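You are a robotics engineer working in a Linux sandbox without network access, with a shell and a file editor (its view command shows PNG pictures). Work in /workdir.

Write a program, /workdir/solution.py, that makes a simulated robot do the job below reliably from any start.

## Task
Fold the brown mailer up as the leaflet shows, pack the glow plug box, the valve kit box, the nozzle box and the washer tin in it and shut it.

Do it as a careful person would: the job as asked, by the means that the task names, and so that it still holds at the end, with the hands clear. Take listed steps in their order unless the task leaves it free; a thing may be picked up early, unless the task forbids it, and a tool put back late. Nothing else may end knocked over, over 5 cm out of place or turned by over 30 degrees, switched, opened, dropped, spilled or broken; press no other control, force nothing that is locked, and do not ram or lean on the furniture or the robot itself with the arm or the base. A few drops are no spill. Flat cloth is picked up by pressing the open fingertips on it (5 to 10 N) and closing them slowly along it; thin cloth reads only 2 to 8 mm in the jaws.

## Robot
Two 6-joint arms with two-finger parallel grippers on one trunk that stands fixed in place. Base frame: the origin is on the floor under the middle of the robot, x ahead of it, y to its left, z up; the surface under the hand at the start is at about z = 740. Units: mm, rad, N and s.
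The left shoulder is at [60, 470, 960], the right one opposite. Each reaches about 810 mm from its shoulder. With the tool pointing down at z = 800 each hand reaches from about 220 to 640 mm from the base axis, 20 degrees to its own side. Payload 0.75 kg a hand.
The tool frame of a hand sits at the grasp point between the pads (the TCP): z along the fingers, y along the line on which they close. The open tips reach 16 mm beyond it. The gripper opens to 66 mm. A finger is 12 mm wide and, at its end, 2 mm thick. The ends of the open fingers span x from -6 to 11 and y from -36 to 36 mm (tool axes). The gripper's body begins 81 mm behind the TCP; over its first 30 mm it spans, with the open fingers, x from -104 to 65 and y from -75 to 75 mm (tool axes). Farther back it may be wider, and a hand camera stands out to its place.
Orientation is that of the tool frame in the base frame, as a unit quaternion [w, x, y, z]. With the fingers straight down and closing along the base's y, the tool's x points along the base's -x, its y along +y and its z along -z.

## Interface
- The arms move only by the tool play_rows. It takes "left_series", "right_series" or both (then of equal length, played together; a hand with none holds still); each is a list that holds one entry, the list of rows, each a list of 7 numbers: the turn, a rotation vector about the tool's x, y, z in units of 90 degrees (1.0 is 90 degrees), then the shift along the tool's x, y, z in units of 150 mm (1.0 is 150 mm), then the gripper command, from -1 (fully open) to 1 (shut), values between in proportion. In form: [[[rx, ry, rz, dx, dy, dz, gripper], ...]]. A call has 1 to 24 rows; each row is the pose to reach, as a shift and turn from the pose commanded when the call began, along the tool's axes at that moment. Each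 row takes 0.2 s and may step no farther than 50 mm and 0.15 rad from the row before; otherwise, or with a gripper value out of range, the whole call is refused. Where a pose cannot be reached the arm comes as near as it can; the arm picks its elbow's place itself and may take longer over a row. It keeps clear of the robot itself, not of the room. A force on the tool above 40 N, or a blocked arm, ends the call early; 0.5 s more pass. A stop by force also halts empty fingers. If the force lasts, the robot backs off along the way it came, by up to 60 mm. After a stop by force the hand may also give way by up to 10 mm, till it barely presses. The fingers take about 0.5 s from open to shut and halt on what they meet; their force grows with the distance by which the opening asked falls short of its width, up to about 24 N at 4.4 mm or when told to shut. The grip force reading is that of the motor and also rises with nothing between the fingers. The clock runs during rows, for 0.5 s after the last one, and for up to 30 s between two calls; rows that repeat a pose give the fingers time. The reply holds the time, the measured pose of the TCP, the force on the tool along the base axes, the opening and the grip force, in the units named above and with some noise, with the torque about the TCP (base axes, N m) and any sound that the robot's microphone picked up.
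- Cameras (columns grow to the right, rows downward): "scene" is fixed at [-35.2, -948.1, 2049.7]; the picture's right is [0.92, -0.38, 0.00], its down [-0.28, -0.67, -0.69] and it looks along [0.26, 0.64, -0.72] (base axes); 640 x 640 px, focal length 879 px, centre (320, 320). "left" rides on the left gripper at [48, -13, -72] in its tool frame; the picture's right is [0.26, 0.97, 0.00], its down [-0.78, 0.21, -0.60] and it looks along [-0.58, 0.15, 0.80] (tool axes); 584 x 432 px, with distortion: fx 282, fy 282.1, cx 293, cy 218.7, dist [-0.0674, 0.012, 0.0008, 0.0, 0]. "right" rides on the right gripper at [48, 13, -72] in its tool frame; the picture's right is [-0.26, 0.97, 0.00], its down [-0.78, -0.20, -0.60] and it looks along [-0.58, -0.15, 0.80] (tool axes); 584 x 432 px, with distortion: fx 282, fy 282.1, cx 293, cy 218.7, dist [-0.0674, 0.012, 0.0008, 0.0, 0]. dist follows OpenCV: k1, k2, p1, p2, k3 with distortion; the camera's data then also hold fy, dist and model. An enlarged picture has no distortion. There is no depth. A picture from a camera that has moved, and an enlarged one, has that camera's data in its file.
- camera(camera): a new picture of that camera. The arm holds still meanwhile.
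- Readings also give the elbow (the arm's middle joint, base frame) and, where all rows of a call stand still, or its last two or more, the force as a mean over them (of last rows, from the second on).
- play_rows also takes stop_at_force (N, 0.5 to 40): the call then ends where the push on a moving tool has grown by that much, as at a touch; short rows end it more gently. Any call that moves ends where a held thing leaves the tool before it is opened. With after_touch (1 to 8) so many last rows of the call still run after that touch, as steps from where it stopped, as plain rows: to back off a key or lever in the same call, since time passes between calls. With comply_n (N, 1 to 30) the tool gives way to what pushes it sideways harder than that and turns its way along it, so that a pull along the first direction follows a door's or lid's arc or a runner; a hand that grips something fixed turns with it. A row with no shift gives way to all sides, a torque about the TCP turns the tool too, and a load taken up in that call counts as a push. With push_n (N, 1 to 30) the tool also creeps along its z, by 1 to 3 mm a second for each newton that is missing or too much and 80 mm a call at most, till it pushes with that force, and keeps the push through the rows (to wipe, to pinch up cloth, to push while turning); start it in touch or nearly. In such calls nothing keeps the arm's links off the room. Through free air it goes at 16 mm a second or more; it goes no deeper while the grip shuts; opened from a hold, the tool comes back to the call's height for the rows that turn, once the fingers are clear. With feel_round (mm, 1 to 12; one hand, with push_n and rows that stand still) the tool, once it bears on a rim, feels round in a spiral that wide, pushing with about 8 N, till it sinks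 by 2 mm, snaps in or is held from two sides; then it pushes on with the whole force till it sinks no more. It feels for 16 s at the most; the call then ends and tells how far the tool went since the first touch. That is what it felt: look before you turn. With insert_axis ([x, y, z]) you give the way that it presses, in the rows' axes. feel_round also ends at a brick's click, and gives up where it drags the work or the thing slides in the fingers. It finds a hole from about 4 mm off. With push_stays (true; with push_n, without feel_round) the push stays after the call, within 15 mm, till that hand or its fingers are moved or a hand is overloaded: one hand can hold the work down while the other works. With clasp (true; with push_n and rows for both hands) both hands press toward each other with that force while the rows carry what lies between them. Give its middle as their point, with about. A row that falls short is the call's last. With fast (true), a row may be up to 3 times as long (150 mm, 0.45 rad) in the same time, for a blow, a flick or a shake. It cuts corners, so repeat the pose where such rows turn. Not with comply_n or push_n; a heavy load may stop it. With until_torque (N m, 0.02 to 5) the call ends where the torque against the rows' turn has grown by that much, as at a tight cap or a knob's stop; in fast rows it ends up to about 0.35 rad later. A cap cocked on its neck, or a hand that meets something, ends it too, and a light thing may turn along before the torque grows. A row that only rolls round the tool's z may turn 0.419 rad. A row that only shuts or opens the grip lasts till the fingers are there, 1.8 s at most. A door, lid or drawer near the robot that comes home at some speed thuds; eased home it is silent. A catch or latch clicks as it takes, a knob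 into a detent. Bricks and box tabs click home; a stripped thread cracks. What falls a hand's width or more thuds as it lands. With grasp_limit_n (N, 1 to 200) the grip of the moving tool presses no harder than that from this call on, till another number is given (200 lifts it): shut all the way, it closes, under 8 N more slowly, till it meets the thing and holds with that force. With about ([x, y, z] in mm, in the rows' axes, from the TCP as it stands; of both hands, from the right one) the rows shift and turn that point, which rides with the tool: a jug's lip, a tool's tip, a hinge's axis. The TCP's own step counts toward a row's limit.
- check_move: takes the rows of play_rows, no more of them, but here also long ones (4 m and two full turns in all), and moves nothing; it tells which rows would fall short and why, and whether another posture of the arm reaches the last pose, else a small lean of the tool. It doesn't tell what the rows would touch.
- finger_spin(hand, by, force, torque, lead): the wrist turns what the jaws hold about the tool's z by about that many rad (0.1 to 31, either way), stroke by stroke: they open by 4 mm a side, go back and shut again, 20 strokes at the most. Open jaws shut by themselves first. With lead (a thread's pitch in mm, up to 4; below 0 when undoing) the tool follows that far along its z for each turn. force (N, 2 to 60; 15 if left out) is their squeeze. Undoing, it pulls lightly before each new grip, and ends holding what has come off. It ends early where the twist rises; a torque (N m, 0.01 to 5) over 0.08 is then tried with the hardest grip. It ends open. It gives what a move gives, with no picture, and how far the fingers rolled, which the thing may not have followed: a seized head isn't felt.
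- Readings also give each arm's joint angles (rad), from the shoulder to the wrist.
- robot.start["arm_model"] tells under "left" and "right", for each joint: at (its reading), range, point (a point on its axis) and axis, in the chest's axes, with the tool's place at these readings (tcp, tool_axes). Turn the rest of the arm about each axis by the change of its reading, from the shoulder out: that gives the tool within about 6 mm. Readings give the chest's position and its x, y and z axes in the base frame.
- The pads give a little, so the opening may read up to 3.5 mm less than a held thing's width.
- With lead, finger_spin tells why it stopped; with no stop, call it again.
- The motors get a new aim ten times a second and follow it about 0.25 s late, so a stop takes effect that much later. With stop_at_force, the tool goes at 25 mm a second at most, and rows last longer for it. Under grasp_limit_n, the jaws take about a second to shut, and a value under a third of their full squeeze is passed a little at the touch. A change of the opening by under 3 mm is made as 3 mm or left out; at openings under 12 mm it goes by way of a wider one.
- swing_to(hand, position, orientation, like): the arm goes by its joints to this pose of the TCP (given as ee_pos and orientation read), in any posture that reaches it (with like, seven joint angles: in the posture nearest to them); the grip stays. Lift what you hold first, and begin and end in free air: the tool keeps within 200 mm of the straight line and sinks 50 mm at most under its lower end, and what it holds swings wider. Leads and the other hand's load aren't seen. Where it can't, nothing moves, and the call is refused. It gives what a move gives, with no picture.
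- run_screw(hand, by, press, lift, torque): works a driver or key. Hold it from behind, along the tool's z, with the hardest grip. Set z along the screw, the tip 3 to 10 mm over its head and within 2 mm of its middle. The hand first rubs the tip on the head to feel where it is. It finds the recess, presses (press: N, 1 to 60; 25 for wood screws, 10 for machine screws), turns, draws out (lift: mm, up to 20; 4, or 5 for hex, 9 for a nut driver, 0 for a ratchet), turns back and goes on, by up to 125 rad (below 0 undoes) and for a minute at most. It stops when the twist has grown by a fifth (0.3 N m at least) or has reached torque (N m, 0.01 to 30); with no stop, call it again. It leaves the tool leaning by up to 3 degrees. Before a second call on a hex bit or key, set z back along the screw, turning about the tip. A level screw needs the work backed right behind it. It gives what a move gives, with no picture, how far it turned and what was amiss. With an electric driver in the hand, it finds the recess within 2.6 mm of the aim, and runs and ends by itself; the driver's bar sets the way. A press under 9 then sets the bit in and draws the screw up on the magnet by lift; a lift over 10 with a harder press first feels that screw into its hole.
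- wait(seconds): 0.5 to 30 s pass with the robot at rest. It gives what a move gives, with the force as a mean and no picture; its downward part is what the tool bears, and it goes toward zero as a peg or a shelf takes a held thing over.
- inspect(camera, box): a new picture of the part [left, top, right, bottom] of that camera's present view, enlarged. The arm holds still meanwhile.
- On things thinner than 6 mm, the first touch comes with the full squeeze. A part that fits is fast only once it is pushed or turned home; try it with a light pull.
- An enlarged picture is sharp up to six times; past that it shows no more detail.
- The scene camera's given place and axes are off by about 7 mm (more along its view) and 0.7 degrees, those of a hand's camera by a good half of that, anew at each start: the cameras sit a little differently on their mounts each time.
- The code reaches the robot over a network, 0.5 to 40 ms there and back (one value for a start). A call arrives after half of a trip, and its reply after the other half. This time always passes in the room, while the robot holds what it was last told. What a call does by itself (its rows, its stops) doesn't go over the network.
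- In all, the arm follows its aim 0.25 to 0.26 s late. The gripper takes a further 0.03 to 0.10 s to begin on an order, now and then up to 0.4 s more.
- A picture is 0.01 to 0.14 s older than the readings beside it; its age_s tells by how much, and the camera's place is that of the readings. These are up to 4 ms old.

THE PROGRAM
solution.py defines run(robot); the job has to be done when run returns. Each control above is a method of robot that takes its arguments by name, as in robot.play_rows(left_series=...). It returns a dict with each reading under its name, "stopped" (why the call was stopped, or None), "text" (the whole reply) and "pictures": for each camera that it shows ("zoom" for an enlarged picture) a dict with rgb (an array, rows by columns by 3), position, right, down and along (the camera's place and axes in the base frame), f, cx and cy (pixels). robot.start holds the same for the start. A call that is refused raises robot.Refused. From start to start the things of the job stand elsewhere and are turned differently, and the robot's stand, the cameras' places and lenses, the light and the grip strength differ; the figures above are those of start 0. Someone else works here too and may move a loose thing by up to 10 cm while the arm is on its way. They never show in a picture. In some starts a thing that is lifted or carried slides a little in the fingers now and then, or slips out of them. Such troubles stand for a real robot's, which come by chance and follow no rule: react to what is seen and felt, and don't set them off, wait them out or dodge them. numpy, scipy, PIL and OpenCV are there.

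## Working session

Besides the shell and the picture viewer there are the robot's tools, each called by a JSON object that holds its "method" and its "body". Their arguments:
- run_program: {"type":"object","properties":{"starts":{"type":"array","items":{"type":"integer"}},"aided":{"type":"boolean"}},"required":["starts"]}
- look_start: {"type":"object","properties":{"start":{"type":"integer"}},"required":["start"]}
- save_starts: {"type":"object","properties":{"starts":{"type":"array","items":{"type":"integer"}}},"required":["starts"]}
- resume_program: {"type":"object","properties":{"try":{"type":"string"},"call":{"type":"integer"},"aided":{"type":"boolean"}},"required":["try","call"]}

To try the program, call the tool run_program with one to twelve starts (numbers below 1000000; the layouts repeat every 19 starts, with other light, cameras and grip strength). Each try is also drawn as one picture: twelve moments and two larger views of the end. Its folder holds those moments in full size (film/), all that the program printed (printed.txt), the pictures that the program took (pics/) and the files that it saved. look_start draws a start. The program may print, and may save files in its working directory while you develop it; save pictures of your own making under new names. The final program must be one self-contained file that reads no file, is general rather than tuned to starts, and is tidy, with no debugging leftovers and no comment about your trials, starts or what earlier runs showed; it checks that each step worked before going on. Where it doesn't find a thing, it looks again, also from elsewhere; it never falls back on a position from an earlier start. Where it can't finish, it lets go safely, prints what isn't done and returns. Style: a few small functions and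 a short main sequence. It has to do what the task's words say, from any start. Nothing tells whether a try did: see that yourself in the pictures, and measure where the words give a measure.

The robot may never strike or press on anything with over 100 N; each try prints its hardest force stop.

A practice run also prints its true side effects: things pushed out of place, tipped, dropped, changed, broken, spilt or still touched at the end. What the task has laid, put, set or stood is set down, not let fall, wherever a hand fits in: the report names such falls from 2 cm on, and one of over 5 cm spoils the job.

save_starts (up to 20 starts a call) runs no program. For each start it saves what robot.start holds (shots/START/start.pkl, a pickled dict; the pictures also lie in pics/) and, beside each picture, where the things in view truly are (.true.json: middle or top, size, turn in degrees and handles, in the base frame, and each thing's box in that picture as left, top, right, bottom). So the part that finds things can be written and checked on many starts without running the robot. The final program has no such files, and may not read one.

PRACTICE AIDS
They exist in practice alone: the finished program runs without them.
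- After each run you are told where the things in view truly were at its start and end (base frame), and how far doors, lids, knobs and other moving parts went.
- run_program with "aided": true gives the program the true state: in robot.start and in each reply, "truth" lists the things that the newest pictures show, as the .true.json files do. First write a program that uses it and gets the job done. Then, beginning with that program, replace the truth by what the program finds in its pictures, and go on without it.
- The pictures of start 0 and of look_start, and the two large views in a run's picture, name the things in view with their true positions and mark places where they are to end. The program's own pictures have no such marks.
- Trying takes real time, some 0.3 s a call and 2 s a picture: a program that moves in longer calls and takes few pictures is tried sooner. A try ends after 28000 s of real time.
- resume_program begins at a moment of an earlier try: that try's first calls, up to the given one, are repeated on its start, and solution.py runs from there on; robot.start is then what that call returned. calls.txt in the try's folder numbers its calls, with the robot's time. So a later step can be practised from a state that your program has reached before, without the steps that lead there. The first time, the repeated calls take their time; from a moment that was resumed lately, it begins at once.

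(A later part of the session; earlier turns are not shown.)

```bash
cd /workdir/dev; cat sides.py fold.py
```

```text
def until(job, name, least, action, *arguments):
    """Repeats an action, which tells the angle it should leave, till the camera shows a crease bent far enough."""
    for k in range(5):
        if job.mailer.angles[name] >= least - 1.5 * k:
            return
        job.mailer.angles[name] = action(job, name, *arguments)
        if not survey(job, name, *["lid"] * (name == "flap")) and action is fold_ear and k < 2:
            job.mailer.angles[name] = 0
    raise Failed(f"the {name} panel does not stay folded")


def hold(job, side, *touched):
    """The right hand holds the mailer down by a side that is finished or still flat. If it is there already, its press is checked."""
    arm, s, finished = job.right, 1 if side == "L" else -1, "outer" + side in job.locked
    spot, force = ((-14, 82 * s, 61), 23) if finished else ((0, 187 * s, 3), 31)
    if job.held != side or np.linalg.norm(arm.pose[0] - job.mailer.at(*spot)) > 30:
        stand_back(job)
        as_seen_by_left = job.mailer
        if finished:
            stances = [(abs(lean - 62) / 15 + abs(skew) / 15, lean, 90 * s + skew) for lean in (62, 55, 48) for skew in (0, -8, 8)]
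            bear(job, arm, spot, 48, 20, stances, [*job.locked, *touched])
        else:
            stances = [(abs(lean - 42) / 50 + abs(skew) / 100, lean, 90 * s + skew)
                       for lean in (52, 42, 30, 15) for skew in range(-45, 46, 15)]
            bear(job, arm, spot, 66, 25, stances, ahead=[{"back": angle} for angle in (80, 105, 130)])
        job.held, job.mailer = side, as_seen_by_left
    with suppress(Failed):
        for _ in range(3 * job.real):
            if (lack := force - np.linalg.norm(arm.force)) > 3:
                job.move(arm, (None, None, None, (arm.load - lack * UP).clip(-48)), rest=2); log('hold', round(lack), arm.load[2].round(), arm.force, job.mailer.R.T @ (arm.pose[0] - job.mailer.at(*spot)))


def unhold(job):
    if job.held:
        job.held = None
        let_go(job, job.right)


def heave(job, name):
    """Raises the back wall, and the lid with it, by its ear."""
    if job.mailer.angles[name] < 8:
        until(job, "back earL", 29, lever, (7,))
    hold(job, "R")
    grips, ways = [(abs(slant + 37) / 30, 18, -3, slant) for slant in range(-55, -19, 6)], []
    for peak, first, middle, last, end in ((95, 60, 40, 15, 15), (95, 60, 50, 30, 15), (95, 48, 36, 15, 15),
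                                           (87, 68, 58, 44, 17), (95, 60, 50, 30, 25), (87, 68, 58, 44, 30)):
        ear = first, (2 * first + middle) / 3, middle, (middle + last) / 2, last, end
        way = "back earL", grips, {name: (job.mailer.angles[name], 25, 50, 70, peak, 46), "back earL": ear}, [name, "wingL"]
        ways.append((rehearse(job, job.mailer, twist, *way), way))
        if ways[-1][0] < 2:
            break
    twist(job, *min(ways, key=lambda w: w[0])[1])
    return 45


def fold_wall(job, name):
    start = job.mailer.angles[name]
    if name == "back":
        spots = [(v / 100 - 0.2, (32, 27, 16, -10), (v, 20)) for v in (20, 70)]
        sweep(job, "lid", spots, {name: (start - 11, 160 + 4 * (start > 70))}, 0.15, ["wingL", "back", "flap"], 25)
        job.mailer.angles["back earL"] = 0
    else:
        spots = [((68 - v) / 70, (44, 44, 37, 37, 40), v) for v in (68, 45)]
        sweep(job, name, spots, {name: (start * 0.9, 156 + 4 * (start > 70))}, 0.25 * (start < 70), dwell=12)
    return 84


def lift_ear(job):
    """Raises the ear by which the blank is moved and its back wall lifted, if it lies handy."""
    if rehearse(job, job.mailer, lever, "back earL", (7,)) < 2:
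        until(job, "back earL", 31, lever, (7,))


def lift_front(job):
    until(job, "front", 30, lever, (-40, 40))


def raise_front(job):
    hold(job, "R")
    until(job, "front", 82, fold_wall)


def lift_back(job):
    until(job, "back", 38, heave)


def raise_back(job):
    until(job, "innerL", 24, lever, (0, -4, 4))
    hold(job, "R")
    until(job, "back", 83, fold_wall)


def fold_ear(job, name, v):
    start = job.mailer.angles[name] * (job.mailer.angles[name] > 65)
    sweep(job, name, [(0, (41, 38), v)], {name: (start - 14, 160)}, 0.5 * (not start))
    return 88


def fold_side(job, side):
    """Turns both ears in, raises the side wall and rolls it over them till its tabs click."""
    def course(*rows):
        return dict(zip(names, zip(*rows)))

    def grips(u, best):
        return [(abs(slant - best) / 50 + abs(v - best) / 100, u, s * v, s * slant) for slant in range(-16, 41, 8) for v in (8, 20, 32)]

    s, names, ears = 1 if side == "L" else -1, [part + side for part in ("outer", "top", "inner")], ["back ear" + side, "front ear" + side]
    hold(job, "R" if side == "L" else "L")
    if job.mailer.angles[names[0]] < 25:
        until(job, names[2], 21 if job.locked else 16, lever, (0, -4, 4))
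        for ear, v in zip(ears, (16, -16)):
            until(job, ear, 80, fold_ear, s * v)
        twist(job, names[2], grips(37, 8), course((2, 6, 62), (45, 6, 50), (92, 3, 28), (46, 2, 36)))
    if job.mailer.angles[names[1]] < 25:
        bending = course((62, 0, 3), (42, 60, 0), (34, 94, 0), (64, 58, 0), (48, 48, 10))
        twist(job, names[2], grips(-11, 32), bending, names + ears + ["front", "back"])
        job.mailer.angles.update(zip(names, (45, 44, 21)))
    if not job.locked:
        sweep(job, "front", [(0, 44, 50), (0, 44, -40)], {"front": (68, 100)}, 0, ears, 1)
        sweep(job, "flap", [(0, 20, 20)], {"back": (70, 98)}, 0.2, ["lid"], 1)
        job.mailer.angles.update(front=84, back=84)
    roll_over(job, side)
    if "click" not in job.heard:
        job.mailer.angles.update(zip(names, (55, 48, 52)))
        raise Failed("the side wall's tabs did not click home")
    job.locked += names + ears + ["front", "back"] * bool(job.locked)
    job.mailer.angles.update(dict.fromkeys(job.locked, 90))


def loose(job):
    angles = job.mailer.angles
    return [name for name in NAMES if angles["back" if name == "lid" else name] > 3 and name not in job.locked]


def refit(job, view, mailer, names=()):
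    m, _ = fit(view, mailer.levelled(), dict.fromkeys([*names, *loose(job)], 6), (20, 12, 7, 4, 3, 2), (5, 5, 2, 0.008, 0.008, 0.02))
    index, matched = view.matched
    weight = 1 + 3 * np.isin(RIM_PANEL[index], [NAMES.index(name) for name in names]) * visible(view, m, index)[1] if len(index) else index
    quality = weight @ matched / max(weight.sum(), 30)
    for name in names:
        telling = ((RIM[index] - PANELS[name][1]) @ PANELS[name][2]) ** 2 * (RIM_PANEL[index] == NAMES.index(name))
        m.doubts[name] = max(m.doubts[name], 4 * (telling @ matched <= 0.42 * telling.sum()))
    log('look', round(quality, 2), view.matched[1].sum(), job.mailer.R.T @ (m.p - job.mailer.p), round(m.bearing - job.mailer.bearing, 1))
    overlay(view, m, '%03d' % job.robot.n)
    return m, quality


def look(job, arm):
    """Sets the mailer's place right by what the hand sees from where it is. Tells whether the mailer may still be there."""
    view = job.picture(arm)
    mailer, quality = refit(job, view, job.mailer)
    if quality > 0.45:
        job.mailer = mailer
    return quality > 0.25 or len(view.matched[0]) < 60 or FAKE(job)


def arrive(job, arm, q, laden=False):
    """Takes the hand to where a move begins and checks on the mailer. A view that was in doubt before has had a survey to settle it."""
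    if job.held:
        hold(job, job.held)
    go(job, arm, q, laden)
    if job.real and not look(job, arm) and np.abs(q - job.doubted).max() > 0.2:
        job.doubted = q
        raise Failed("the mailer does not seem to be where it was")


def vantage(job, arm, names, tried):
    """Takes the hand to a new place from which its camera sees the mailer well, and the named panels best."""
    def worth(k):
        view.p, view.R = arm.eye(q[k])
        seen, clear = visible(view, job.mailer, among)
        uv = view.project(P)
        n = (view.project(P + cross(out, normal)) - uv)[:, ::-1] * (1, -1)
        facing = (abs(((P - view.p) * normal).sum(1)) / 70 - 0.7).clip(0, 1)
        J = ((view.project(nudged) - uv) * n).sum(2) * seen * facing * (0.6 + 0.7 * clear) / (np.linalg.norm(n, axis=1) + 1e-6)
        doubt = np.log(np.diag(np.linalg.inv(J @ J.T / 16 + np.eye(len(J)))) + 0.015)
        return -doubt[:3].sum() - 1.7 * doubt[3:3 + len(names)].sum() - cost[k]

    view, among = View(job.robot.start["pictures"][arm.name], arm.eye(arm.q)), slice(None, None, 3)
    view.hide_fingers(*arm.pose, 66)
    (P, out, normal), angles = (a[among] for a in job.mailer.rim(view.p)), job.mailer.angles
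    nudged = np.array([job.mailer.bent({name: angles.get(name, 0) + 4}).rim(view.p)[0][among]
                       for name in dict.fromkeys(["dx", "dy", "turn", *names, *loose(job)])])
    target = np.mean([P.mean(0)] + [job.mailer.frame(name)[0] for name in names], 0)
    p = job.station(arm, target, HANDS, 320)
    q, room = arm.solve(p, HANDS, arm.aim)
    cost = strain(q, room) + np.linalg.norm(q - arm.aim, axis=1) / 6 + crowding(job, arm, p, HANDS, 66, job.mailer, (), 30)
    cost += 3 * (0.8 + HANDS[:, 2] @ arm.mount[1][:, 2]).clip(0)
    cost += sum((2 - np.linalg.norm(p + HANDS @ arm.mount[0] - eye, axis=1) / 90).clip(0, 1) * 3 for eye in tried)
    usable = np.flatnonzero(cost < cost.min() + 1)
    go(job, arm, q[max(usable[::len(usable) // 60 + 1], key=worth)])


def study(job, views, names):
    """The mailer as the last of some pictures shows it, and how well it fits; the named creases may be far from what was thought."""
    best = refit(job, views[-1], job.mailer, names)
    creases = dict.fromkeys(names, 35 / max(1, len(names)) ** 0.3)
    for enough, doubts in ((0.75, {"dx": 40, "dy": 40, "turn": 12, **creases}), (0.55, {"dx": 70, "dy": 70, "turn": 45})):
        if best[1] < enough:
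            best = max(best, refit(job, views[-1], overlap(views, job.mailer.levelled(), doubts), names), key=lambda found: found[1])
    return best


def survey(job, *names):
    """Finds the mailer's place anew from good viewpoints, and measures the named creases. Tells whether all of them were clearly seen."""
    if not job.real:
        return True
    views, unclear = [], names
    for k in range(5):
        vantage(job, job.arm, unclear, [view.p for view in views])
        views.append(job.picture(job.arm))
        mailer, quality = study(job, views[-2:], unclear)
        for name in unclear: log('gauge', name, round(mailer.angles[name]), round(mailer.doubts[name], 1), T(job, name)[name])
        if quality > 0.6 - 0.04 * k:
            doubts = [mailer.doubts[name] for name in unclear]
            job.mailer, unclear = mailer, [name for name, doubt in zip(unclear, doubts) if doubt > 2 + 1.4 * k]
            if not unclear:
                return max(doubts, default=0) < 4
    raise Failed("the mailer could not be made out")


def lever(job, name, spots):
    """With one fingertip pressed down behind the crease and the other at the panel's edge, the hand rolls and raises the panel."""
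    def pose(place, roll, up=0, press=0, shut=False):
        (spot, spin, skew, pitch), (p, R) = place, job.mailer.bent({name: 0}).frame(name)
        axes, gap = Ry(-roll) @ Rz(skew) @ Rx(pitch) @ Rz(spin) @ DOWN, span + back * (1 if shut else 1.6)
        tip = vec(fix - back, spot, 1.5 + up + abs(pitch) / 12) + gap / 2 * np.sign(axes[0, 1]) * axes[:, 1] * (1, -1, 1)
        return p + R @ tip, R @ axes, span - roll / 10 + start * (-0.12 if stiff else 0.1) if shut else gap, -press * UP

    def build(most, *place):
        return ([pose(place, 0, 60)] + [pose(place, roll) for roll in (-2, most / 2, most)],
                [job.mailer.bent({name: start + most * k / 2}) for k in (0, 0, 1, 2)])

    def miss():
        (p, R), (crease, axes) = arm.pose, job.mailer.bent({name: 0}).frame(name)
        return (p - crease) @ axes[:, 0] - abs(R[:, 1] @ axes[:, 0]) * arm.opening / 2 + back

    arm, start, fix, stiff = job.arm, job.mailer.angles[name], 0, name == "front"
    span = width(name) * np.cos(np.radians(start)) + start / 40
    back = min(8, (66 - span) / 1.6)
    unbacked = {spot: 3 * (job.bench.support(placed(vec(70, spot, 0), *job.mailer.bent({name: 0}).frame(name)))[0] < 15) for spot in spots}
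    options = [((less + abs(skew) + abs(pitch) / 2 + abs(skew * pitch) / 4) / 10 + unbacked[spot],
                50 - less - start / 3 * (not stiff), spot, spin, skew, pitch)
               for less, spot, spin, skew, pitch in product((0, 6, 12), spots, (90, -90), (0, -10, 10), (0, -8, 8, -16, 16))]
    (most, *place), like = choose(job, arm, build, options, [name])
    arrive(job, arm, arm.solve(*pose(place, -2, 25 + start)[:2], like)[0])
    for k in range(3):
        job.move(arm, pose(place, 3, 10))
        job.move(arm, pose(place, 3), pose(place, 3, 0, 12), step=4, rest=1); log('landed', round(miss(), 1), arm.force)
        if abs(miss()) < 2.2 or k == 2:
            break
        fix -= 0.45 * miss()
    press = 26
    job.move(arm, pose(place, -1.2, 0, press - 3), pose(place, -2.4, 0, press), step=4); dbg(job, 'set')
    job.move(arm, pose(place, -2.2, 0, press, True), step=2, rest=1, grasp_limit_n=10); dbg(job, 'shut'); log('edge', arm.opening, round(miss(), 1), arm.force)
    for rolls in np.split(np.linspace(0, most, 14), (2, 5, 8, 11)):
        job.move(arm, *[pose(place, roll, 0, press, True) for roll in rolls], step=10); dbg(job, 'roll')
        press = np.clip(press + 25 + 5 * stiff - np.linalg.norm(arm.force), 15, 26 + 8 * stiff)
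    log('rolled', arm.opening, round(press), arm.force)
    job.move(arm, pose(place, most - 5, 0, 12, True), pose(place, most - 10, 0, 6), pose(place, most / 2, 0, 4), step=10); dbg(job, 'peak')
    job.move(arm, pose(place, most / 4), pose(place, 0, 8), pose(place, 0, 62), grasp_limit_n=200)
    return min(start + 18, 36)


def bear(job, arm, spot, gap, force, stances, touched=(), ahead=()):
    """Presses both fingertips on a spot of the mailer, clear of the states that lie ahead. Stances are (cost, lean, its bearing)."""
    def pose(lean, toward, spin, up=0, out=0, press=0):
        R = job.mailer.R @ hand(lean, toward, toward + spin)
        return job.mailer.at(*spot) + (up + 5 * np.sin(np.radians(lean))) * UP - out * R[:, 2], R, gap, -press * UP

    def build(*stance):
        return [pose(*stance, 20, 55)] + [pose(*stance)] * (1 + len(ahead)), [job.mailer.bent(state) for state in ({}, {}, *ahead)]

    def overhang(*stance):
        return max(0, 205 + arm.offset[0] - placed(BODY, *pose(*stance)[:2])[:, 0].min())

    options = [(cost + overhang(*stance, spin) / 25, *stance, spin) for cost, *stance in stances for spin in (0, 180)]
    stance, like = choose(job, arm, build, options, touched)
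    arrive(job, arm, like)
    job.move(arm, pose(*stance, 18, 40), pose(*stance, 12), pose(*stance, 6), step=20)
    job.move(arm, pose(*stance), pose(*stance, press=force), step=4, rest=2)


def let_go(job, arm):
    p, R = arm.chain(arm.aim)[:2]
    job.move(arm, (p, R, None, np.zeros(3)), (p + 3 * UP,), (p + 10 * UP,))
    withdraw(job, arm, 80)


def withdraw(job, arm, distance):
    """Draws the hand back along its fingers, or as nearly so as the arm can."""
    p, R = arm.chain(arm.aim)[:2]
    for way in (-R[:, 2], (UP - R[:, 2]) / 1.7, UP):
        with suppress(Failed):
            return job.move(arm, (p - 15 * R[:, 2],), (p + distance * way,))


def steps(course, size):
    """Crease angles along a course, which gives a list of angles for each crease, at most size degrees apart."""
    keys = np.array(list(course.values()), float).T
    rows = [keys[:1]] + [np.linspace(a, b, int(np.abs(b - a).max() / size) + 2)[1:] for a, b in zip(keys, keys[1:])]
    return [dict(zip(course, row)) for row in np.vstack(rows)]


def between(rows):
    """Four even steps from each row to the next."""
    return np.vstack([np.linspace(a, b, 5)[1:] for a, b in zip(rows, rows[1:])])


def twist(job, name, grips, course, touched=(), dwell=1.5):
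    """Grips a panel by its faces and takes the creases along a course. Grips are (cost, u, v, slant in the panel's plane)."""
    def pose(angles, u, v, slant, flip, gap=0, out=0):
        p, R = first.bent(angles).frame(name)
        axes = R @ Rz(slant) @ Ry(-90) @ Rz(90 * flip)
        return p + R @ vec(u, v, 0) - out * axes[:, 2], axes, gap

    def astride(out, u, v, *rest):
        R, (p, axes) = pose(states[0], u, v, *rest)[1], first.frame(name)
        spread = (width(name) - u) * axes[:, 0] @ R[:, 1]
        p, gap = p + axes @ vec(u, v, 0) + R @ vec(0, spread / 2, out * (u - width(name) - 25)), abs(spread) + 26
        return p + max(0, TABLE + 1 - placed(jaws(gap), p, R)[:, 2].min()) * UP, R, gap

    def build(*grip):
        return [astride(1.3, *grip), astride(0, *grip)] + [pose(s, *grip) for s in states], [first.bent(s) for s in [{}, {}] + states]

    arm, first, states = job.arm, job.mailer, steps(course, 28)
    grip, like = choose(job, arm, build, [(*g, flip) for g in grips for flip in (1, -1)], [name, *touched])
    arrive(job, arm, like)
    first = job.mailer
    job.move(arm, astride(1, *grip), astride(0, *grip), step=12)
    job.move(arm, pose(states[0], *grip, 16), step=5, rest=1)
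    job.move(arm, pose(states[0], *grip), rest=3, grasp_limit_n=200); log('gripped', arm.opening)
    fine = steps({k: v[:-1] for k, v in course.items()}, 6)
    for k in range(0, len(fine), 8):
        if arm.opening < 0.8:
            raise Failed(f"the {name} panel is not in the grip")
        job.move(arm, *[pose(s, *grip) for s in fine[k:k + 8]], step=10)
        job.mailer = first.bent(fine[k:k + 4][-1])
    job.wait(dwell)
    job.move(arm, *[pose(s, *grip) for s in steps({k: v[-2:] for k, v in course.items()}, 9)], pose(states[-1], *grip, 30), rest=2)
    job.mailer = first.bent(states[-1])
    withdraw(job, arm, 100 - grip[0])


def against(mailer, name, u, v, R):
    """Where the shut fingers touch a panel's outer face u from its crease, or else its far edge, and how steeply they meet that edge."""
    (p, axes), far = mailer.frame(name), width(name)
    x, y, z = np.moveaxis(axes.T @ R, -1, 0)
    ahead = cross(vec(0, 1, 0), z) / (np.hypot(z[..., :1], z[..., 2:]) + 1e-6)
    half = lambda way, k: abs((x * way).sum(-1, keepdims=True)) * (5 + 0.3 * k) + abs((y * way).sum(-1, keepdims=True)) * (2.4 + 0.4 * k)
    tip, flank = (half(ahead, k) * ahead - k * z for k in (0, far - u))
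    steep = np.arctan2((flank - tip)[..., 2:], (flank - tip)[..., :1]).clip(0)
    local = np.where(steep > 0, vec(far, 0, 0) - flank * (1, 0, 1), (u - tip) * (1, 0, 0) - half(UP, 0) * UP)
    return p + (local + vec(0, v, -1.5)) @ axes.T, steep[..., 0]


def sweep(job, name, spots, course, release, touched=(), dwell=3):
    """Pushes a panel's outer face along a course with the shut fingers, and eases it back to the share release of the way.

    Spots are (cost, u, v); like the creases' angles, u and v may be lists of values along the way."""
    def state(f, spot):
        now = lambda values: np.interp(f, np.linspace(0, 1, np.size(values)), np.ravel(values))
        return job.mailer.bent({k: now(v) for k, v in course.items()}), name, *map(now, spot)

    def stage(m, *spot, out=0):
        p, steep = against(m, *spot, HANDS)
        lifting = (1.4 - np.radians(m.angles[name]) - steep).clip(0) * (name == "front")
        rubbing = (0.5 - off_fingers(p, HANDS, 0, cloud(m, [name, *touched]))).clip(0)
        return p - out * HANDS[..., 2], steep + 8 * (steep - 1.25).clip(0) + 8 * lifting + rubbing / 2, min(out, 66), m

    def route(own, *spot):
        cost, hands, like = thread(job, arm, [stage(*state(0, spot), out=70)] + [stage(*state(f, spot)) for f in keys], [name, *touched])
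        return own + cost, spot, Slerp(keys, Rotation.from_matrix(hands[1:])), like

    def pose(f, off=0, out=0):
        R, (m, *rest) = hands(f).as_matrix(), state(f, spot)
        return against(m, *rest, R)[0] - off * m.frame(name)[1][:, 2] * (1, 1, 0) - out * R[:, 2], R, 0, -m.angles.get("press", 0) * UP

    arm, span = job.arm, sum(np.abs(np.diff(v)).sum() for v in course.values())
    keys, fine = (np.linspace(0, 1, int(span / size) + 2) for size in (16, 6))
    cost, spot, hands, like = min((route(*s) for s in spots), key=lambda r: r[0])
    job.costs.append(cost)
    if cost > 4:
        raise Failed(f"the {arm.name} hand has no way to fold the {name}")
    arrive(job, arm, like)
    job.move(arm, (None, None, 0), (), (), pose(0, 4, 20), pose(0, 4), step=14)
    job.move(arm, *map(pose, fine), step=15)
    job.wait(dwell); dbg(job, 'peak')
    job.move(arm, *map(pose, fine[fine > release][::-2]), pose(release, 4), step=20)
    withdraw(job, arm, 70)


def roll_over(job, side):
    """One finger bends the inner wall over the ears while the other backs the outer wall, till the two walls are pinched together.

    A row holds the three creases' angles, the finger's place on the inner wall, the hand's roll and the jaws' slack."""
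    def state(row):
        return job.mailer.bent(dict(zip(names, row)))

    def pose(row, v, pitch, flip, out=0):
        (p, R), (foot, wall) = state(row).frame(names[2]), state(row).frame(names[0])
        axes = job.mailer.R @ Rz(90 if side == "L" else -90) @ Ry(row[4]) @ Rx(pitch)
        across = axes[:, 0]
        tip = p + R @ vec(row[3], v, -1.5 + 2.4 * min(0, R[:, 2] @ across))
        gap = min(66, ((tip - foot) @ wall[:, 2] + 1.5) / max(0.01, -wall[:, 2] @ across) + row[5])
        return tip + across * gap / 2 + out * axes[:, 2], axes @ Rz(90 * flip) @ DOWN, gap

    def build(*option):
        return [pose(course[0], *option, 50)] + [pose(row, *option) for row in course], [job.mailer, *map(state, course)]

    arm, names = job.arm, [part + side for part in ("outer", "top", "inner")]
    outer, top, inner = (job.mailer.angles[name] for name in names)
    course = np.array([(outer - 6, top, inner, 36, 50, 12), (outer + 5, 62, 40, 36, 50, 9), (outer + 15, 62, 40, 36, 42, 0),
                       (89, 62, 40, 38, 22, 0), (90, 80, 52, 38, 4, 0), (90, 88, 62, 36, -4, 0), (90, 82, 84, 32, -4, 0)])
    options = [(abs(v) / 60 + abs(pitch) / 40, v, pitch, flip)
               for v, pitch, flip in product(range(-30, 31, 15), range(-30, 31, 6), (1, -1))]
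    option, like = choose(job, arm, build, options, names + ["front ear" + side, "back ear" + side])
    arrive(job, arm, like)
    job.move(arm, pose(course[0], *option), step=15)
    job.move(arm, *[pose(row, *option) for row in between(course)], step=10)
    job.heard = ""
    for first in (6, 10, 3, 8, 12):
        clicked, rolls = "click" in job.heard, ((first, 18, 0), (first, 0, 0), (0, 0, 22), (-8, 0, 24), (-15, 0, 24))
        stroke = [(*pose((90, 80, 100, 33, roll, 0), *option)[:2], gap, -force * UP) for roll, gap, force in rolls]
        job.move(arm, (None, None, 18, 0 * UP), *stroke, step=6, rest=1); tab(job, 'stroke')
        if clicked:
            break
    job.move(arm, (None, None, 0, 0 * UP))
    job.move(arm, (None, None, 40), rest=2); tab(job, 'free')
    job.move(arm, (*pose(course[-1], *option, 80)[:2], 66))
```

```bash
cd /workdir/dev; cat see.py; cat off.py
```

```text
def panels():
    """The blank's panels: parent, a point on the crease, the way from the crease to the far edge, and the outline."""
    def both(half):
        return half + [(x, -y) for x, y in half[::-1]]

    found = {"base": (None, (0, 0), (1, 0), both([(-54, 93), (54, 93)])),
             "front": ("base", (-54, 0), (-1, 0), both([(-112, 11), (-112, 91), (-54, 91)])),
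             "back": ("base", (54, 0), (1, 0), both([(54, 91), (112, 91)])),
             "lid": ("back", (112, 0), (1, 0), both([(112, 83), (217, 83)])),
             "flap": ("lid", (217, 0), (1, 0), both([(217, 78), (250, 78), (263, 73), (268.5, 60)]))}
    ear = [(57, 90), (57, 141.5), (94, 141.5), (108, 116), (109.5, 90)]
    for s, side in ((1, "L"), (-1, "R")):
        for name, parent, x, y, outline in (
                ("front ear", "front", -83, 90, [(-x, y) for x, y in ear]), ("back ear", "back", 83, 90, ear),
                ("wing", "lid", 175, 82, [(113, 82), (121, 101), (132, 113), (145, 124), (158, 132), (193, 132), (209.5, 82)]),
                ("outer", "base", 0, 93, [(-55.5, 93), (-55.5, 151), (55.5, 151), (55.5, 93)]),
                ("top", "outer" + side, 0, 151, [(-55.5, 151), (-52, 158), (52, 158), (55.5, 151)]),
                ("inner", "top" + side, 0, 158, [(-51.5, 158), (-49, 216.5), (49, 216.5), (51.5, 158)])):
            found[name + side] = (parent, (x, s * y), (0, s), [(x, s * y) for x, y in outline])
    return {name: (parent, vec(*at, 1.5), vec(*way, 0), cv2.convexHull(np.array(outline, "f4"))[:, 0].astype(float))
            for name, (parent, at, way, outline) in found.items()}


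def rims(step=4):
    """Points along every panel's outline, with the outward direction and the panel's number."""
    rows = []
    for k, (_, _, _, outline) in enumerate(PANELS.values()):
        for a, b in zip(outline, np.roll(outline, -1, 0)):
            length = np.linalg.norm(b - a)
            t, n = (b - a) / length, max(1, int((length - 3) / step))
            rows += [(*(a + t * (1.5 + f * (length - 3))), 1.5, t[1], -t[0], 0, k) for f in (np.arange(n) + 0.5) / n]
    rows = np.array(rows)
    x, y = np.abs(rows[:, :2]).T
    rows = rows[~((rows[:, 0] < -111) & (y < 13) | (y > 216) & (x > 15) & (x < 41))]
    return rows[:, :3], rows[:, 3:6], rows[:, 6].astype(int)


PANELS = panels()
NAMES = list(PANELS)
RIM, RIM_OUT, RIM_PANEL = rims()


def width(name):
    """How far a panel reaches from its crease."""
    _, at, way, outline = PANELS[name]
    return ((outline - at[:2]) @ way[:2]).max()


class Mailer:
    """The place and axes of the mailer's base and the angle of each crease."""

    def __init__(self, p, R, angles=None):
        self.p, self.R, self.angles = p, R, dict(angles or dict.fromkeys(NAMES, 0.0))

    @property
    def bearing(self):
        return np.degrees(np.arctan2(self.R[1, 0], self.R[0, 0]))

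    def at(self, x, y, z=0.0):
        return self.p + self.R @ vec(x, y, z)

    def levelled(self):
        return Mailer(vec(*self.p[:2], TABLE), Rz(self.bearing), self.angles)

    def bent(self, changes):
        """The mailer with other angles at some creases, and shifted or turned by the changes dx, dy and turn."""
        angles = {**self.angles, **changes}
        return Mailer(self.p + vec(angles.pop("dx", 0), angles.pop("dy", 0), 0), Rz(angles.pop("turn", 0)) @ self.R, angles)

    def frames(self):
        """For each panel the turn and shift that take it from the flat blank into the room."""
        found = {"base": (self.R, self.at(0, 0))}
        folds = turn([cross(way, UP) * np.radians(self.angles[name]) for name, (_, _, way, _) in PANELS.items()])
        for E, (name, (parent, crease, _, _)) in zip(folds[1:], list(PANELS.items())[1:]):
            R, t = found[parent]
            found[name] = (R @ E, t + R @ (crease - E @ crease))
        return np.array([f[0] for f in found.values()]), np.array([f[1] for f in found.values()])

    def frame(self, name):
        """A panel's point on its crease and its axes: away from the crease, along it, and out of the inner face."""
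        _, at, way, _ = PANELS[name]
        R, t = (a[NAMES.index(name)] for a in self.frames())
        return R @ at + t, R @ np.c_[way, cross(UP, way), UP]

    def rim(self, eye):
        """The outline points on the faces turned to the eye, their outward directions and the faces' normals."""
        R, t = (a[RIM_PANEL] for a in self.frames())
        P, normal = np.einsum("nij,nj->ni", R, RIM) + t, R[:, :, 2]
        normal = normal * np.sign(((eye - P) * normal).sum(1))[:, None]
        return P + 1.5 * normal, np.einsum("nij,nj->ni", R, RIM_OUT), normal

    def meets(self, eye, P):
        """How far along the lines of sight through P the first panel lies (1 is at P)."""
        first = np.full(len(P), np.inf)
        for R, t, (_, _, _, outline) in zip(*self.frames(), PANELS.values()):
            e, d = (eye - t) @ R, (P - eye) @ R
            f = (1.5 + 1.5 * np.sign(e[2]) - e[2]) / (d[:, 2] + 1e-9)
            hit, side = (e + f[:, None] * d)[:, None, :2] - outline, np.roll(outline, -1, 0) - outline
            inside = (side[:, 0] * hit[..., 1] - side[:, 1] * hit[..., 0] > 0).all(1) & (f > 0)
            first = np.where(inside, np.minimum(first, f), first)
        return first


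class View:
    """A picture and the place it was taken from."""

    def __init__(self, picture, pose=None):
        self.picture = picture
        axes = Rotation.from_matrix(np.c_[picture["right"], picture["down"], picture["along"]]).as_matrix()
        self.p, self.R = pose or (vec(*picture["position"]), axes)
        self.rgb = cv2.GaussianBlur(picture["rgb"].astype("f4"), (0, 0), 0.7) + 8
        self.red = np.clip(np.log(self.rgb[..., 0] / self.rgb[..., 1]), -0.2, 0.25)
        glare = np.clip((self.rgb[..., 0] - 245) / 12, 0, 1) * np.clip((255 - self.rgb[..., 2]) / 25, 0, 1)
        self.red = np.where(glare > 0, np.maximum(self.red, 0.2 * glare), self.red).astype("f4")
        self.free = np.ones(self.red.shape, "f4")

    def project(self, P, pose=None):
        p, R = pose or (self.p, self.R)
        c, C = self.picture, (P - p) @ R
        x, y = C[..., 0] / np.maximum(C[..., 2], 1), C[..., 1] / np.maximum(C[..., 2], 1)
        k1, k2, p1, p2, k3 = c.get("dist", np.zeros(5))
        r = np.minimum(x * x + y * y, 3)
        f = 1 + r * (k1 + r * (k2 + r * k3))
        x, y = x * f + 2 * p1 * x * y + p2 * (r + 2 * x * x), y * f + p1 * (r + 2 * y * y) + 2 * p2 * x * y
        return np.stack([c["cx"] + c["f"] * x - 0.5, c["cy"] + c.get("fy", c["f"]) * y - 0.5], -1)

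    def hide_fingers(self, p, R, opening, *held):
        for corners in [(FINGER + vec(0, opening / 2, 0)) * (1, s, 1) for s in (1, -1)] + list(held):
            hull = cv2.convexHull(self.project(p + corners @ R.T).clip(-3000, 3000).astype("i4"))
            cv2.fillConvexPoly(self.free, hull, 0)
        self.free = cv2.erode(self.free, np.ones((17, 17)))

    def chart(self, middle, half, cell, z=TABLE):
        """The pixels that show a square of the level plane z; rows run along x and columns along y."""
        g = np.arange(-half, half, cell)
        return self.project(np.stack(np.broadcast_arrays(middle[0] + g[:, None], middle[1] + g, z), -1))


def sample(image, uv):
    uv = np.asarray(uv, "f4").reshape(len(uv), -1, 2)
    return cv2.remap(image, uv[..., 0], uv[..., 1], cv2.INTER_LINEAR)


def largest(mask):
    labels = ndimage.label(mask)[0]
    return labels == 1 + np.bincount(labels.ravel(), minlength=2)[1:].argmax()


def visible(view, mailer, among=slice(None)):
    """Which outline points can be seen, and which of them stand against something else than card."""
    P, out, normal = (a[among] for a in mailer.rim(view.p))
    ray = (P - view.p) / np.linalg.norm(P - view.p, axis=1)[:, None]
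    slant = -(ray * normal).sum(1)
    seen = (sample(view.free, view.project(P))[:, 0] > 0.99) & (mailer.meets(view.p, P) > 0.985) & (slant > 0.15)
    behind = mailer.meets(view.p, P + out * (4 / np.maximum(slant, 0.4))[:, None])
    return seen & (behind > 1.04), np.isinf(behind)


def edges(view, mailer, reach):
    """Searches across the outline for the picture's edge: its pixels, their normals and how clear it is."""
    seen, clear = visible(view, mailer)
    index = np.flatnonzero(seen & (clear | (reach <= 4)))
    P, out, normal = (a[index] for a in mailer.rim(view.p))
    if len(index) < 5:
        return index, P[:, :2], P[:, :2], np.zeros(len(index))
    uv = view.project(P)
    t = view.project(P + cross(out, normal)) - uv
    n = t[:, ::-1] * (1, -1) / np.linalg.norm(t, axis=1)[:, None]
    n *= np.sign((n * (view.project(P + out) - uv)).sum(1))[:, None]
    s = np.arange(-reach - 3.5, reach + 3.6, 0.5)
    line = uv[:, None] + s[:, None] * n[:, None]
    rgb, red, free, s = sample(view.rgb, line), sample(view.red, line), sample(view.free, line), s[7:-7]
    a, b = rgb[:, 5:-9], rgb[:, 9:-5]
    step = np.linalg.norm(a - b, axis=2) / (np.linalg.norm(rgb[:, 2:-12] + rgb[:, 12:-2], axis=2) + 100) * 2
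    gate = np.where(clear[index, None], np.clip((red[:, :-14] - red[:, 14:]) / 0.2, 0, 1), 0.6)
    score = step * gate * free[:, :-14] * free[:, 14:] * (1 - 0.3 * (s / reach) ** 2)
    i, k = np.arange(len(index)), score.argmax(1).clip(1, len(s) - 2)
    bend = np.minimum(step[i, k - 1] - 2 * step[i, k] + step[i, k + 1], -1e-6)
    shift = s[k] + np.clip(0.25 * (step[i, k - 1] - step[i, k + 1]) / bend, -0.3, 0.3)
    return index, uv + shift[:, None] * n, n, np.clip(score[i, k] / 0.06 - 0.6, 0, 1)


def settle(misses, x, weight, noise):
    """A robust Gauss-Newton step on parameters of unit spread; gives them, the misses that remain and the spread that does."""
    e = misses(x)
    J = np.stack([(misses(x + d) - e) / 1e-3 for d in np.eye(len(x)) * 1e-3], 1)
    for _ in range(4):
        w = weight / (1 + (e / noise) ** 2) ** 2 / (2 * noise) ** 2
        doubt = np.linalg.inv(J.T @ (J * w[:, None]) + np.eye(len(x)))
        d = -doubt @ (J.T @ (w * e) + x)
        x, e = x + d, e + J @ d
    return x, e, np.sqrt(np.diag(doubt))


def fit(view, first, doubts, reaches, spread):
    """Moves the mailer and the creases named in doubts (degrees) till the outline lies on the picture's edges."""
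    spread = np.r_[spread, list(doubts.values())]
    x = np.zeros(len(spread))

    def model(x):
        x = x * spread
        angles = {**first.angles, **{name: first.angles[name] + d for name, d in zip(doubts, x[6:])}}
        return Mailer(first.p + x[:3], turn(x[3:6]) @ first.R, angles)

    for reach in reaches:
        index, uv, n, weight = edges(view, model(x), reach)
        x, e, doubt = settle(lambda x: ((view.project(model(x).rim(view.p)[0][index]) - uv) * n).sum(1), x, weight, max(reach / 4, 0.6))
    view.matched = (index, (weight > 0.3) & (np.abs(e) < 1.5))
    mailer = model(x)
    mailer.doubts = dict(zip(doubts, (doubt * spread)[6:]))
    return mailer, view.matched[1].sum() / max(len(index), 30)


def fit_lens(arm, pictures):
    """Finds how the camera truly sits on the hand from the outline of the open fingers."""
    view = View({**pictures[0], "rgb": np.max([p["rgb"] for p in pictures], 0)})
    lines = (((-5, 0, 0), (10, 0, 0), 0.15, 0.85), ((5, 2.4, 0), (0.21, 0.4, -1), 2, 30), ((-5, 0, 0), (-0.35, 0.09, -1), 2, 30))
    P, along = np.array([[(vec(*p) + vec(0, arm.opening / 2, 0) + k * vec(*d)) * (1, s, 1), vec(*d) * (1, s, 1)]
                         for s in (1, -1) for p, d, a, b in lines for k in np.linspace(a, b, 9)]).transpose(1, 0, 2)
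    lens, found = lambda x: (arm.mount[0] + arm.mount[1] @ (x[:3] * (5, 5, 9)), turn(x[3:] * 0.005) @ arm.mount[1]), []
    for x in vec(*product((0, -1.2, 1.2), (0, -1.2, 1.2), (0, -1.2, 1.2), [0], [0], [0])):
        for reach in (25, 15, 8, 4, 3, 2):
            uv = view.project(P, lens(x))
            n = (view.project(P + along / 10, lens(x)) - uv)[:, ::-1] * (1, -1)
            n *= (np.sign((n * (uv - uv.reshape(2, -1, 2).mean(1).repeat(27, 0))).sum(1)) / np.linalg.norm(n, axis=1))[:, None]
            s = np.arange(-reach - 1, reach + 1.1, 0.25)
            light = sample(view.rgb, uv[:, None] + s[:, None] * n[:, None]).max(2)
            rise = light[:, 8:] - light[:, :-8]
            uv = uv + s[4:-4][rise.argmax(1), None] * n
            x, e, _ = settle(lambda x: ((view.project(P, lens(x)) - uv) * n).sum(1), x, rise.max(1) > 15, max(reach / 4, 0.4))
        found.append((((rise.max(1) > 15) / (1 + e * e)).mean(), lens(x)))
    arm.lens = max(found + [(0.5, arm.lens)], key=lambda f: f[0])[1]; LAST[:] = [max(f[0] for f in found)]


def search(view, mailer, middle, half, turns):
    """Where the mailer's flat parts match the red-to-green steps of the table's plane best."""
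    uv = view.chart(middle, half + 300, 4, TABLE + 3)
    chart, known = sample(view.red, uv), sample(view.free, uv)
    chart = cv2.GaussianBlur((np.where(np.abs(chart) > 0.249, 0.1, chart) * known).astype("f4"), (0, 0), 1.2)
    level, sky, best = Mailer(np.zeros(3), np.eye(3), mailer.angles), vec(0, 0, 1e5), (-np.inf,)
    P, out, _ = level.rim(sky)
    lone = np.isinf(level.meets(sky, P + 7 * out)) & (P[:, 2] < 6)
    for angle in turns:
        pattern = np.zeros((151, 151), "f4")
        for sign in (1, -1):
            np.add.at(pattern, tuple(np.round(((P - sign * 7 * out)[lone] @ Rz(angle).T)[:, :2] / 4 + 75).astype(int).T), sign)
        match = cv2.matchTemplate(chart, pattern, cv2.TM_CCORR)
        i, j = np.unravel_index(match.argmax(), match.shape)
        best = max(best, (match[i, j], middle[0] - half + 4 * i, middle[1] - half + 4 * j, angle))
    return Mailer(vec(*best[1:3], TABLE), Rz(best[3]), mailer.angles)


def overlap(views, first, doubts):
    """Changes what is named in doubts till the mailer covers the most card, and the least else, in the pictures."""
    def model(x):
        return first.bent({name: np.clip(first.angles[name] + d, 0, 125) if name in NAMES else d for name, d in zip(doubts, x * spread)})

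    def worth(x):
        corners, total = [np.insert(panel[3], 2, 1.5, 1) @ R.T + t for panel, R, t in zip(PANELS.values(), *model(x).frames())], 0
        for view, card in zip(views, cards):
            mask = np.zeros(card.shape, "u1")
            for part in np.split(view.project(np.vstack(corners)), np.cumsum([len(c) for c in corners[:-1]])):
                cv2.fillConvexPoly(mask, ((part - 1) * 16 / 3).clip(-1e5, 1e5).astype("i4"), 1, shift=4)
            total += (card * mask).sum()
        return total - 25 * x @ x

    cards = [cv2.resize(((view.red - 0.08) / 0.05).clip(-1, 1) * view.free, None, fx=1 / 3, fy=1 / 3, interpolation=cv2.INTER_AREA)
             for view in views]
    spread, chance = vec(*doubts.values()), np.random.default_rng(0)
    x, scatter = np.zeros(len(doubts)), np.eye(len(doubts))
    for _ in range(16):
        best = np.array(sorted(chance.multivariate_normal(x, scatter, 70), key=worth)[-10:])
        x, scatter = best.mean(0), 0.45 * scatter + 0.055 * (best - x).T @ (best - x)
    return model(x)
# offline: the program's parts with the state of a mark, and a run's pictures as views
import os; os.environ['OMP_NUM_THREADS']=os.environ['OPENBLAS_NUM_THREADS']='1'
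import glob, json, pickle, sys
D='/workdir/dev/'
for f_ in ('base.py','see.py','job.py','plan.py','fold.py','sides.py','items.py','pack.py','lid.py','place.py','main.py','dbg.py'):
    if os.path.exists(D+f_): exec(compile(open(D+f_).read(),f_,'exec'))
def log(*a):
    if not QUIET or 'loud' in DEBUG: print(*a)
def load(run, name):
    d=sorted(glob.glob('/workdir/runs/'+run+('' if 'start' in run else '*')))[0]; globals()['STATE']=json.load(open(f'{d}/mark_{name}.json'))
    class Fake: start=pickle.load(open('/workdir/shots/0/start.pkl','rb')); Refused=Exception
    job=begin(Fake()); job.dir=d
    for a in job.arms: a.raw=a.aim-a.zero; a.opening=a.gap
    return job
def shot(job, f, opening=66):
    pic=json.load(open(f[:-4]+'.json')); pic['rgb']=cv2.imread(f)[...,::-1]; view=View(pic)
    if 'left' in f or 'right' in f:
        arm=job.left if 'left' in f else job.right; R=view.R@arm.mount[1].T
        q=arm.solve(view.p-R@arm.mount[0]+arm.offset,R)[0]+arm.zero; view.p,view.R=arm.eye(q); view.hide_fingers(*arm.chain(q)[:2],opening)
    return view
def files(job, pat='*'): return [f for f in sorted(glob.glob(job.dir+'/pics/'+pat+'.png')) if '/000_' not in f]
def camera_files(job): return [f for f in sorted(glob.glob(job.dir+'/pics/*.png'),key=lambda f:int(os.path.basename(f).split('_')[0])) if '/000_' not in f]
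```

```bash
cd /workdir/runs; ls -d 111_*; grep -n "mark\|gauge\|FAILED" 111_start138/log.txt | cut -c1-160 | head -80
```

```text
111_start129
111_start138
111_start139
111_start140
111_start141
111_start142
111_start143
111_start144
111_start146
111_start148
111_start150
111_start156
20:== mark s0 39 48.1
21:== mark s1 39 48.1
57:gauge front 23 0.9 22.5
75:gauge front 37 0.5 39.1
76:== mark s2 82 122.5
97:gauge front 51 1.0 53.7
109:gauge front 70 0.7 72.8
121:gauge front 80 0.4 82.1
122:== mark s3 117 238.3
194:gauge back earL 20 0.8 19.8
212:gauge back earL 31 0.6 31.7
234:gauge back 44 4 33.5
238:gauge back 45 4 33.5
244:gauge back 45 4 44.2
245:== mark s4 198 412.0
263:gauge innerL 26 0.8 23.8
277:gauge back 81 4 138.4
281:gauge back 81 4 138.4
287:gauge back 81 4 80.8
301:gauge back 85 4 85.1
305:gauge back 85 4 85.1
310:gauge back 86 4 85.1
311:== mark s5 246 574.5
387:gauge back earL 70 4 -3.9
392:gauge back earL 67 4 -3.9
397:gauge back earL 0 4 -3.9
406:gauge back earL 88 6.0 -3.9
411:gauge back earL 73 4 -3.9
416:gauge back earL 62 4 -3.9
426:gauge back earL 81 4 -3.9
432:gauge back earL 88 6.0 -3.9
437:gauge back earL 69 6.0 -3.9
442:gauge back earL 69 6.0 -3.9
452:gauge back earL 82 4 -3.9
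457:gauge back earL 88 6.0 -3.9
462:gauge back earL 88 6.0 -3.9
467:gauge back earL 86 6.0 -3.9
478:gauge front earL 94 1.3 92.2
515:FAILED the left hand cannot reach [577. -75. 927.]
525:gauge front 81 0.5 82.2
526:gauge back 66 4 65.4
527:gauge lid 0 4 0.8
528:gauge front earL 93 1.5 92.2
529:gauge back earL 87 4 -9.2
530:gauge outerL 43 1.0 44.3
531:gauge topL 43 4.6 42.1
532:gauge innerL 20 4 18.7
537:gauge back 66 4 65.4
538:gauge lid -1 4 0.8
539:gauge back earL 81 5.8 -9.2
540:gauge topL 47 4.3 42.1
541:gauge innerL 17 4.3 18.7
546:gauge back 67 4 65.4
547:gauge lid -3 2.7 0.8
548:gauge back earL 81 6.0 -9.2
549:gauge topL 46 4.0 42.1
550:gauge innerL 14 3.8 18.7
555:gauge back earL 52 4 -9.2
580:FAILED the mailer does not seem to be where it was
590:gauge front 84 4 82.2
591:gauge back 70 4 69.6
592:gauge lid -1 4 0.1
593:gauge front earL 85 4 92.2
594:gauge back earL 55 4 -9.2
595:gauge outerL 38 1.8 39.0
596:gauge topL 37 4.3 42.1
597:gauge innerL 26 4.2 18.7
602:gauge front 81 0.6 82.2
603:gauge back 70 4 69.6
604:gauge lid -1 4 0.1
605:gauge front earL 85 4 92.2
606:gauge back earL 39 6.0 -11.0
607:gauge topL 37 4.4 42.1
608:gauge innerL 25 3.8 18.7
613:gauge back 69 4 69.6
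614:gauge lid 0 1.4 0.1
615:gauge front earL 89 1.6 92.2
616:gauge back earL 39 6.0 -11.0
617:gauge topL 36 4.4 42.1
618:gauge innerL 25 3.9 18.7
```

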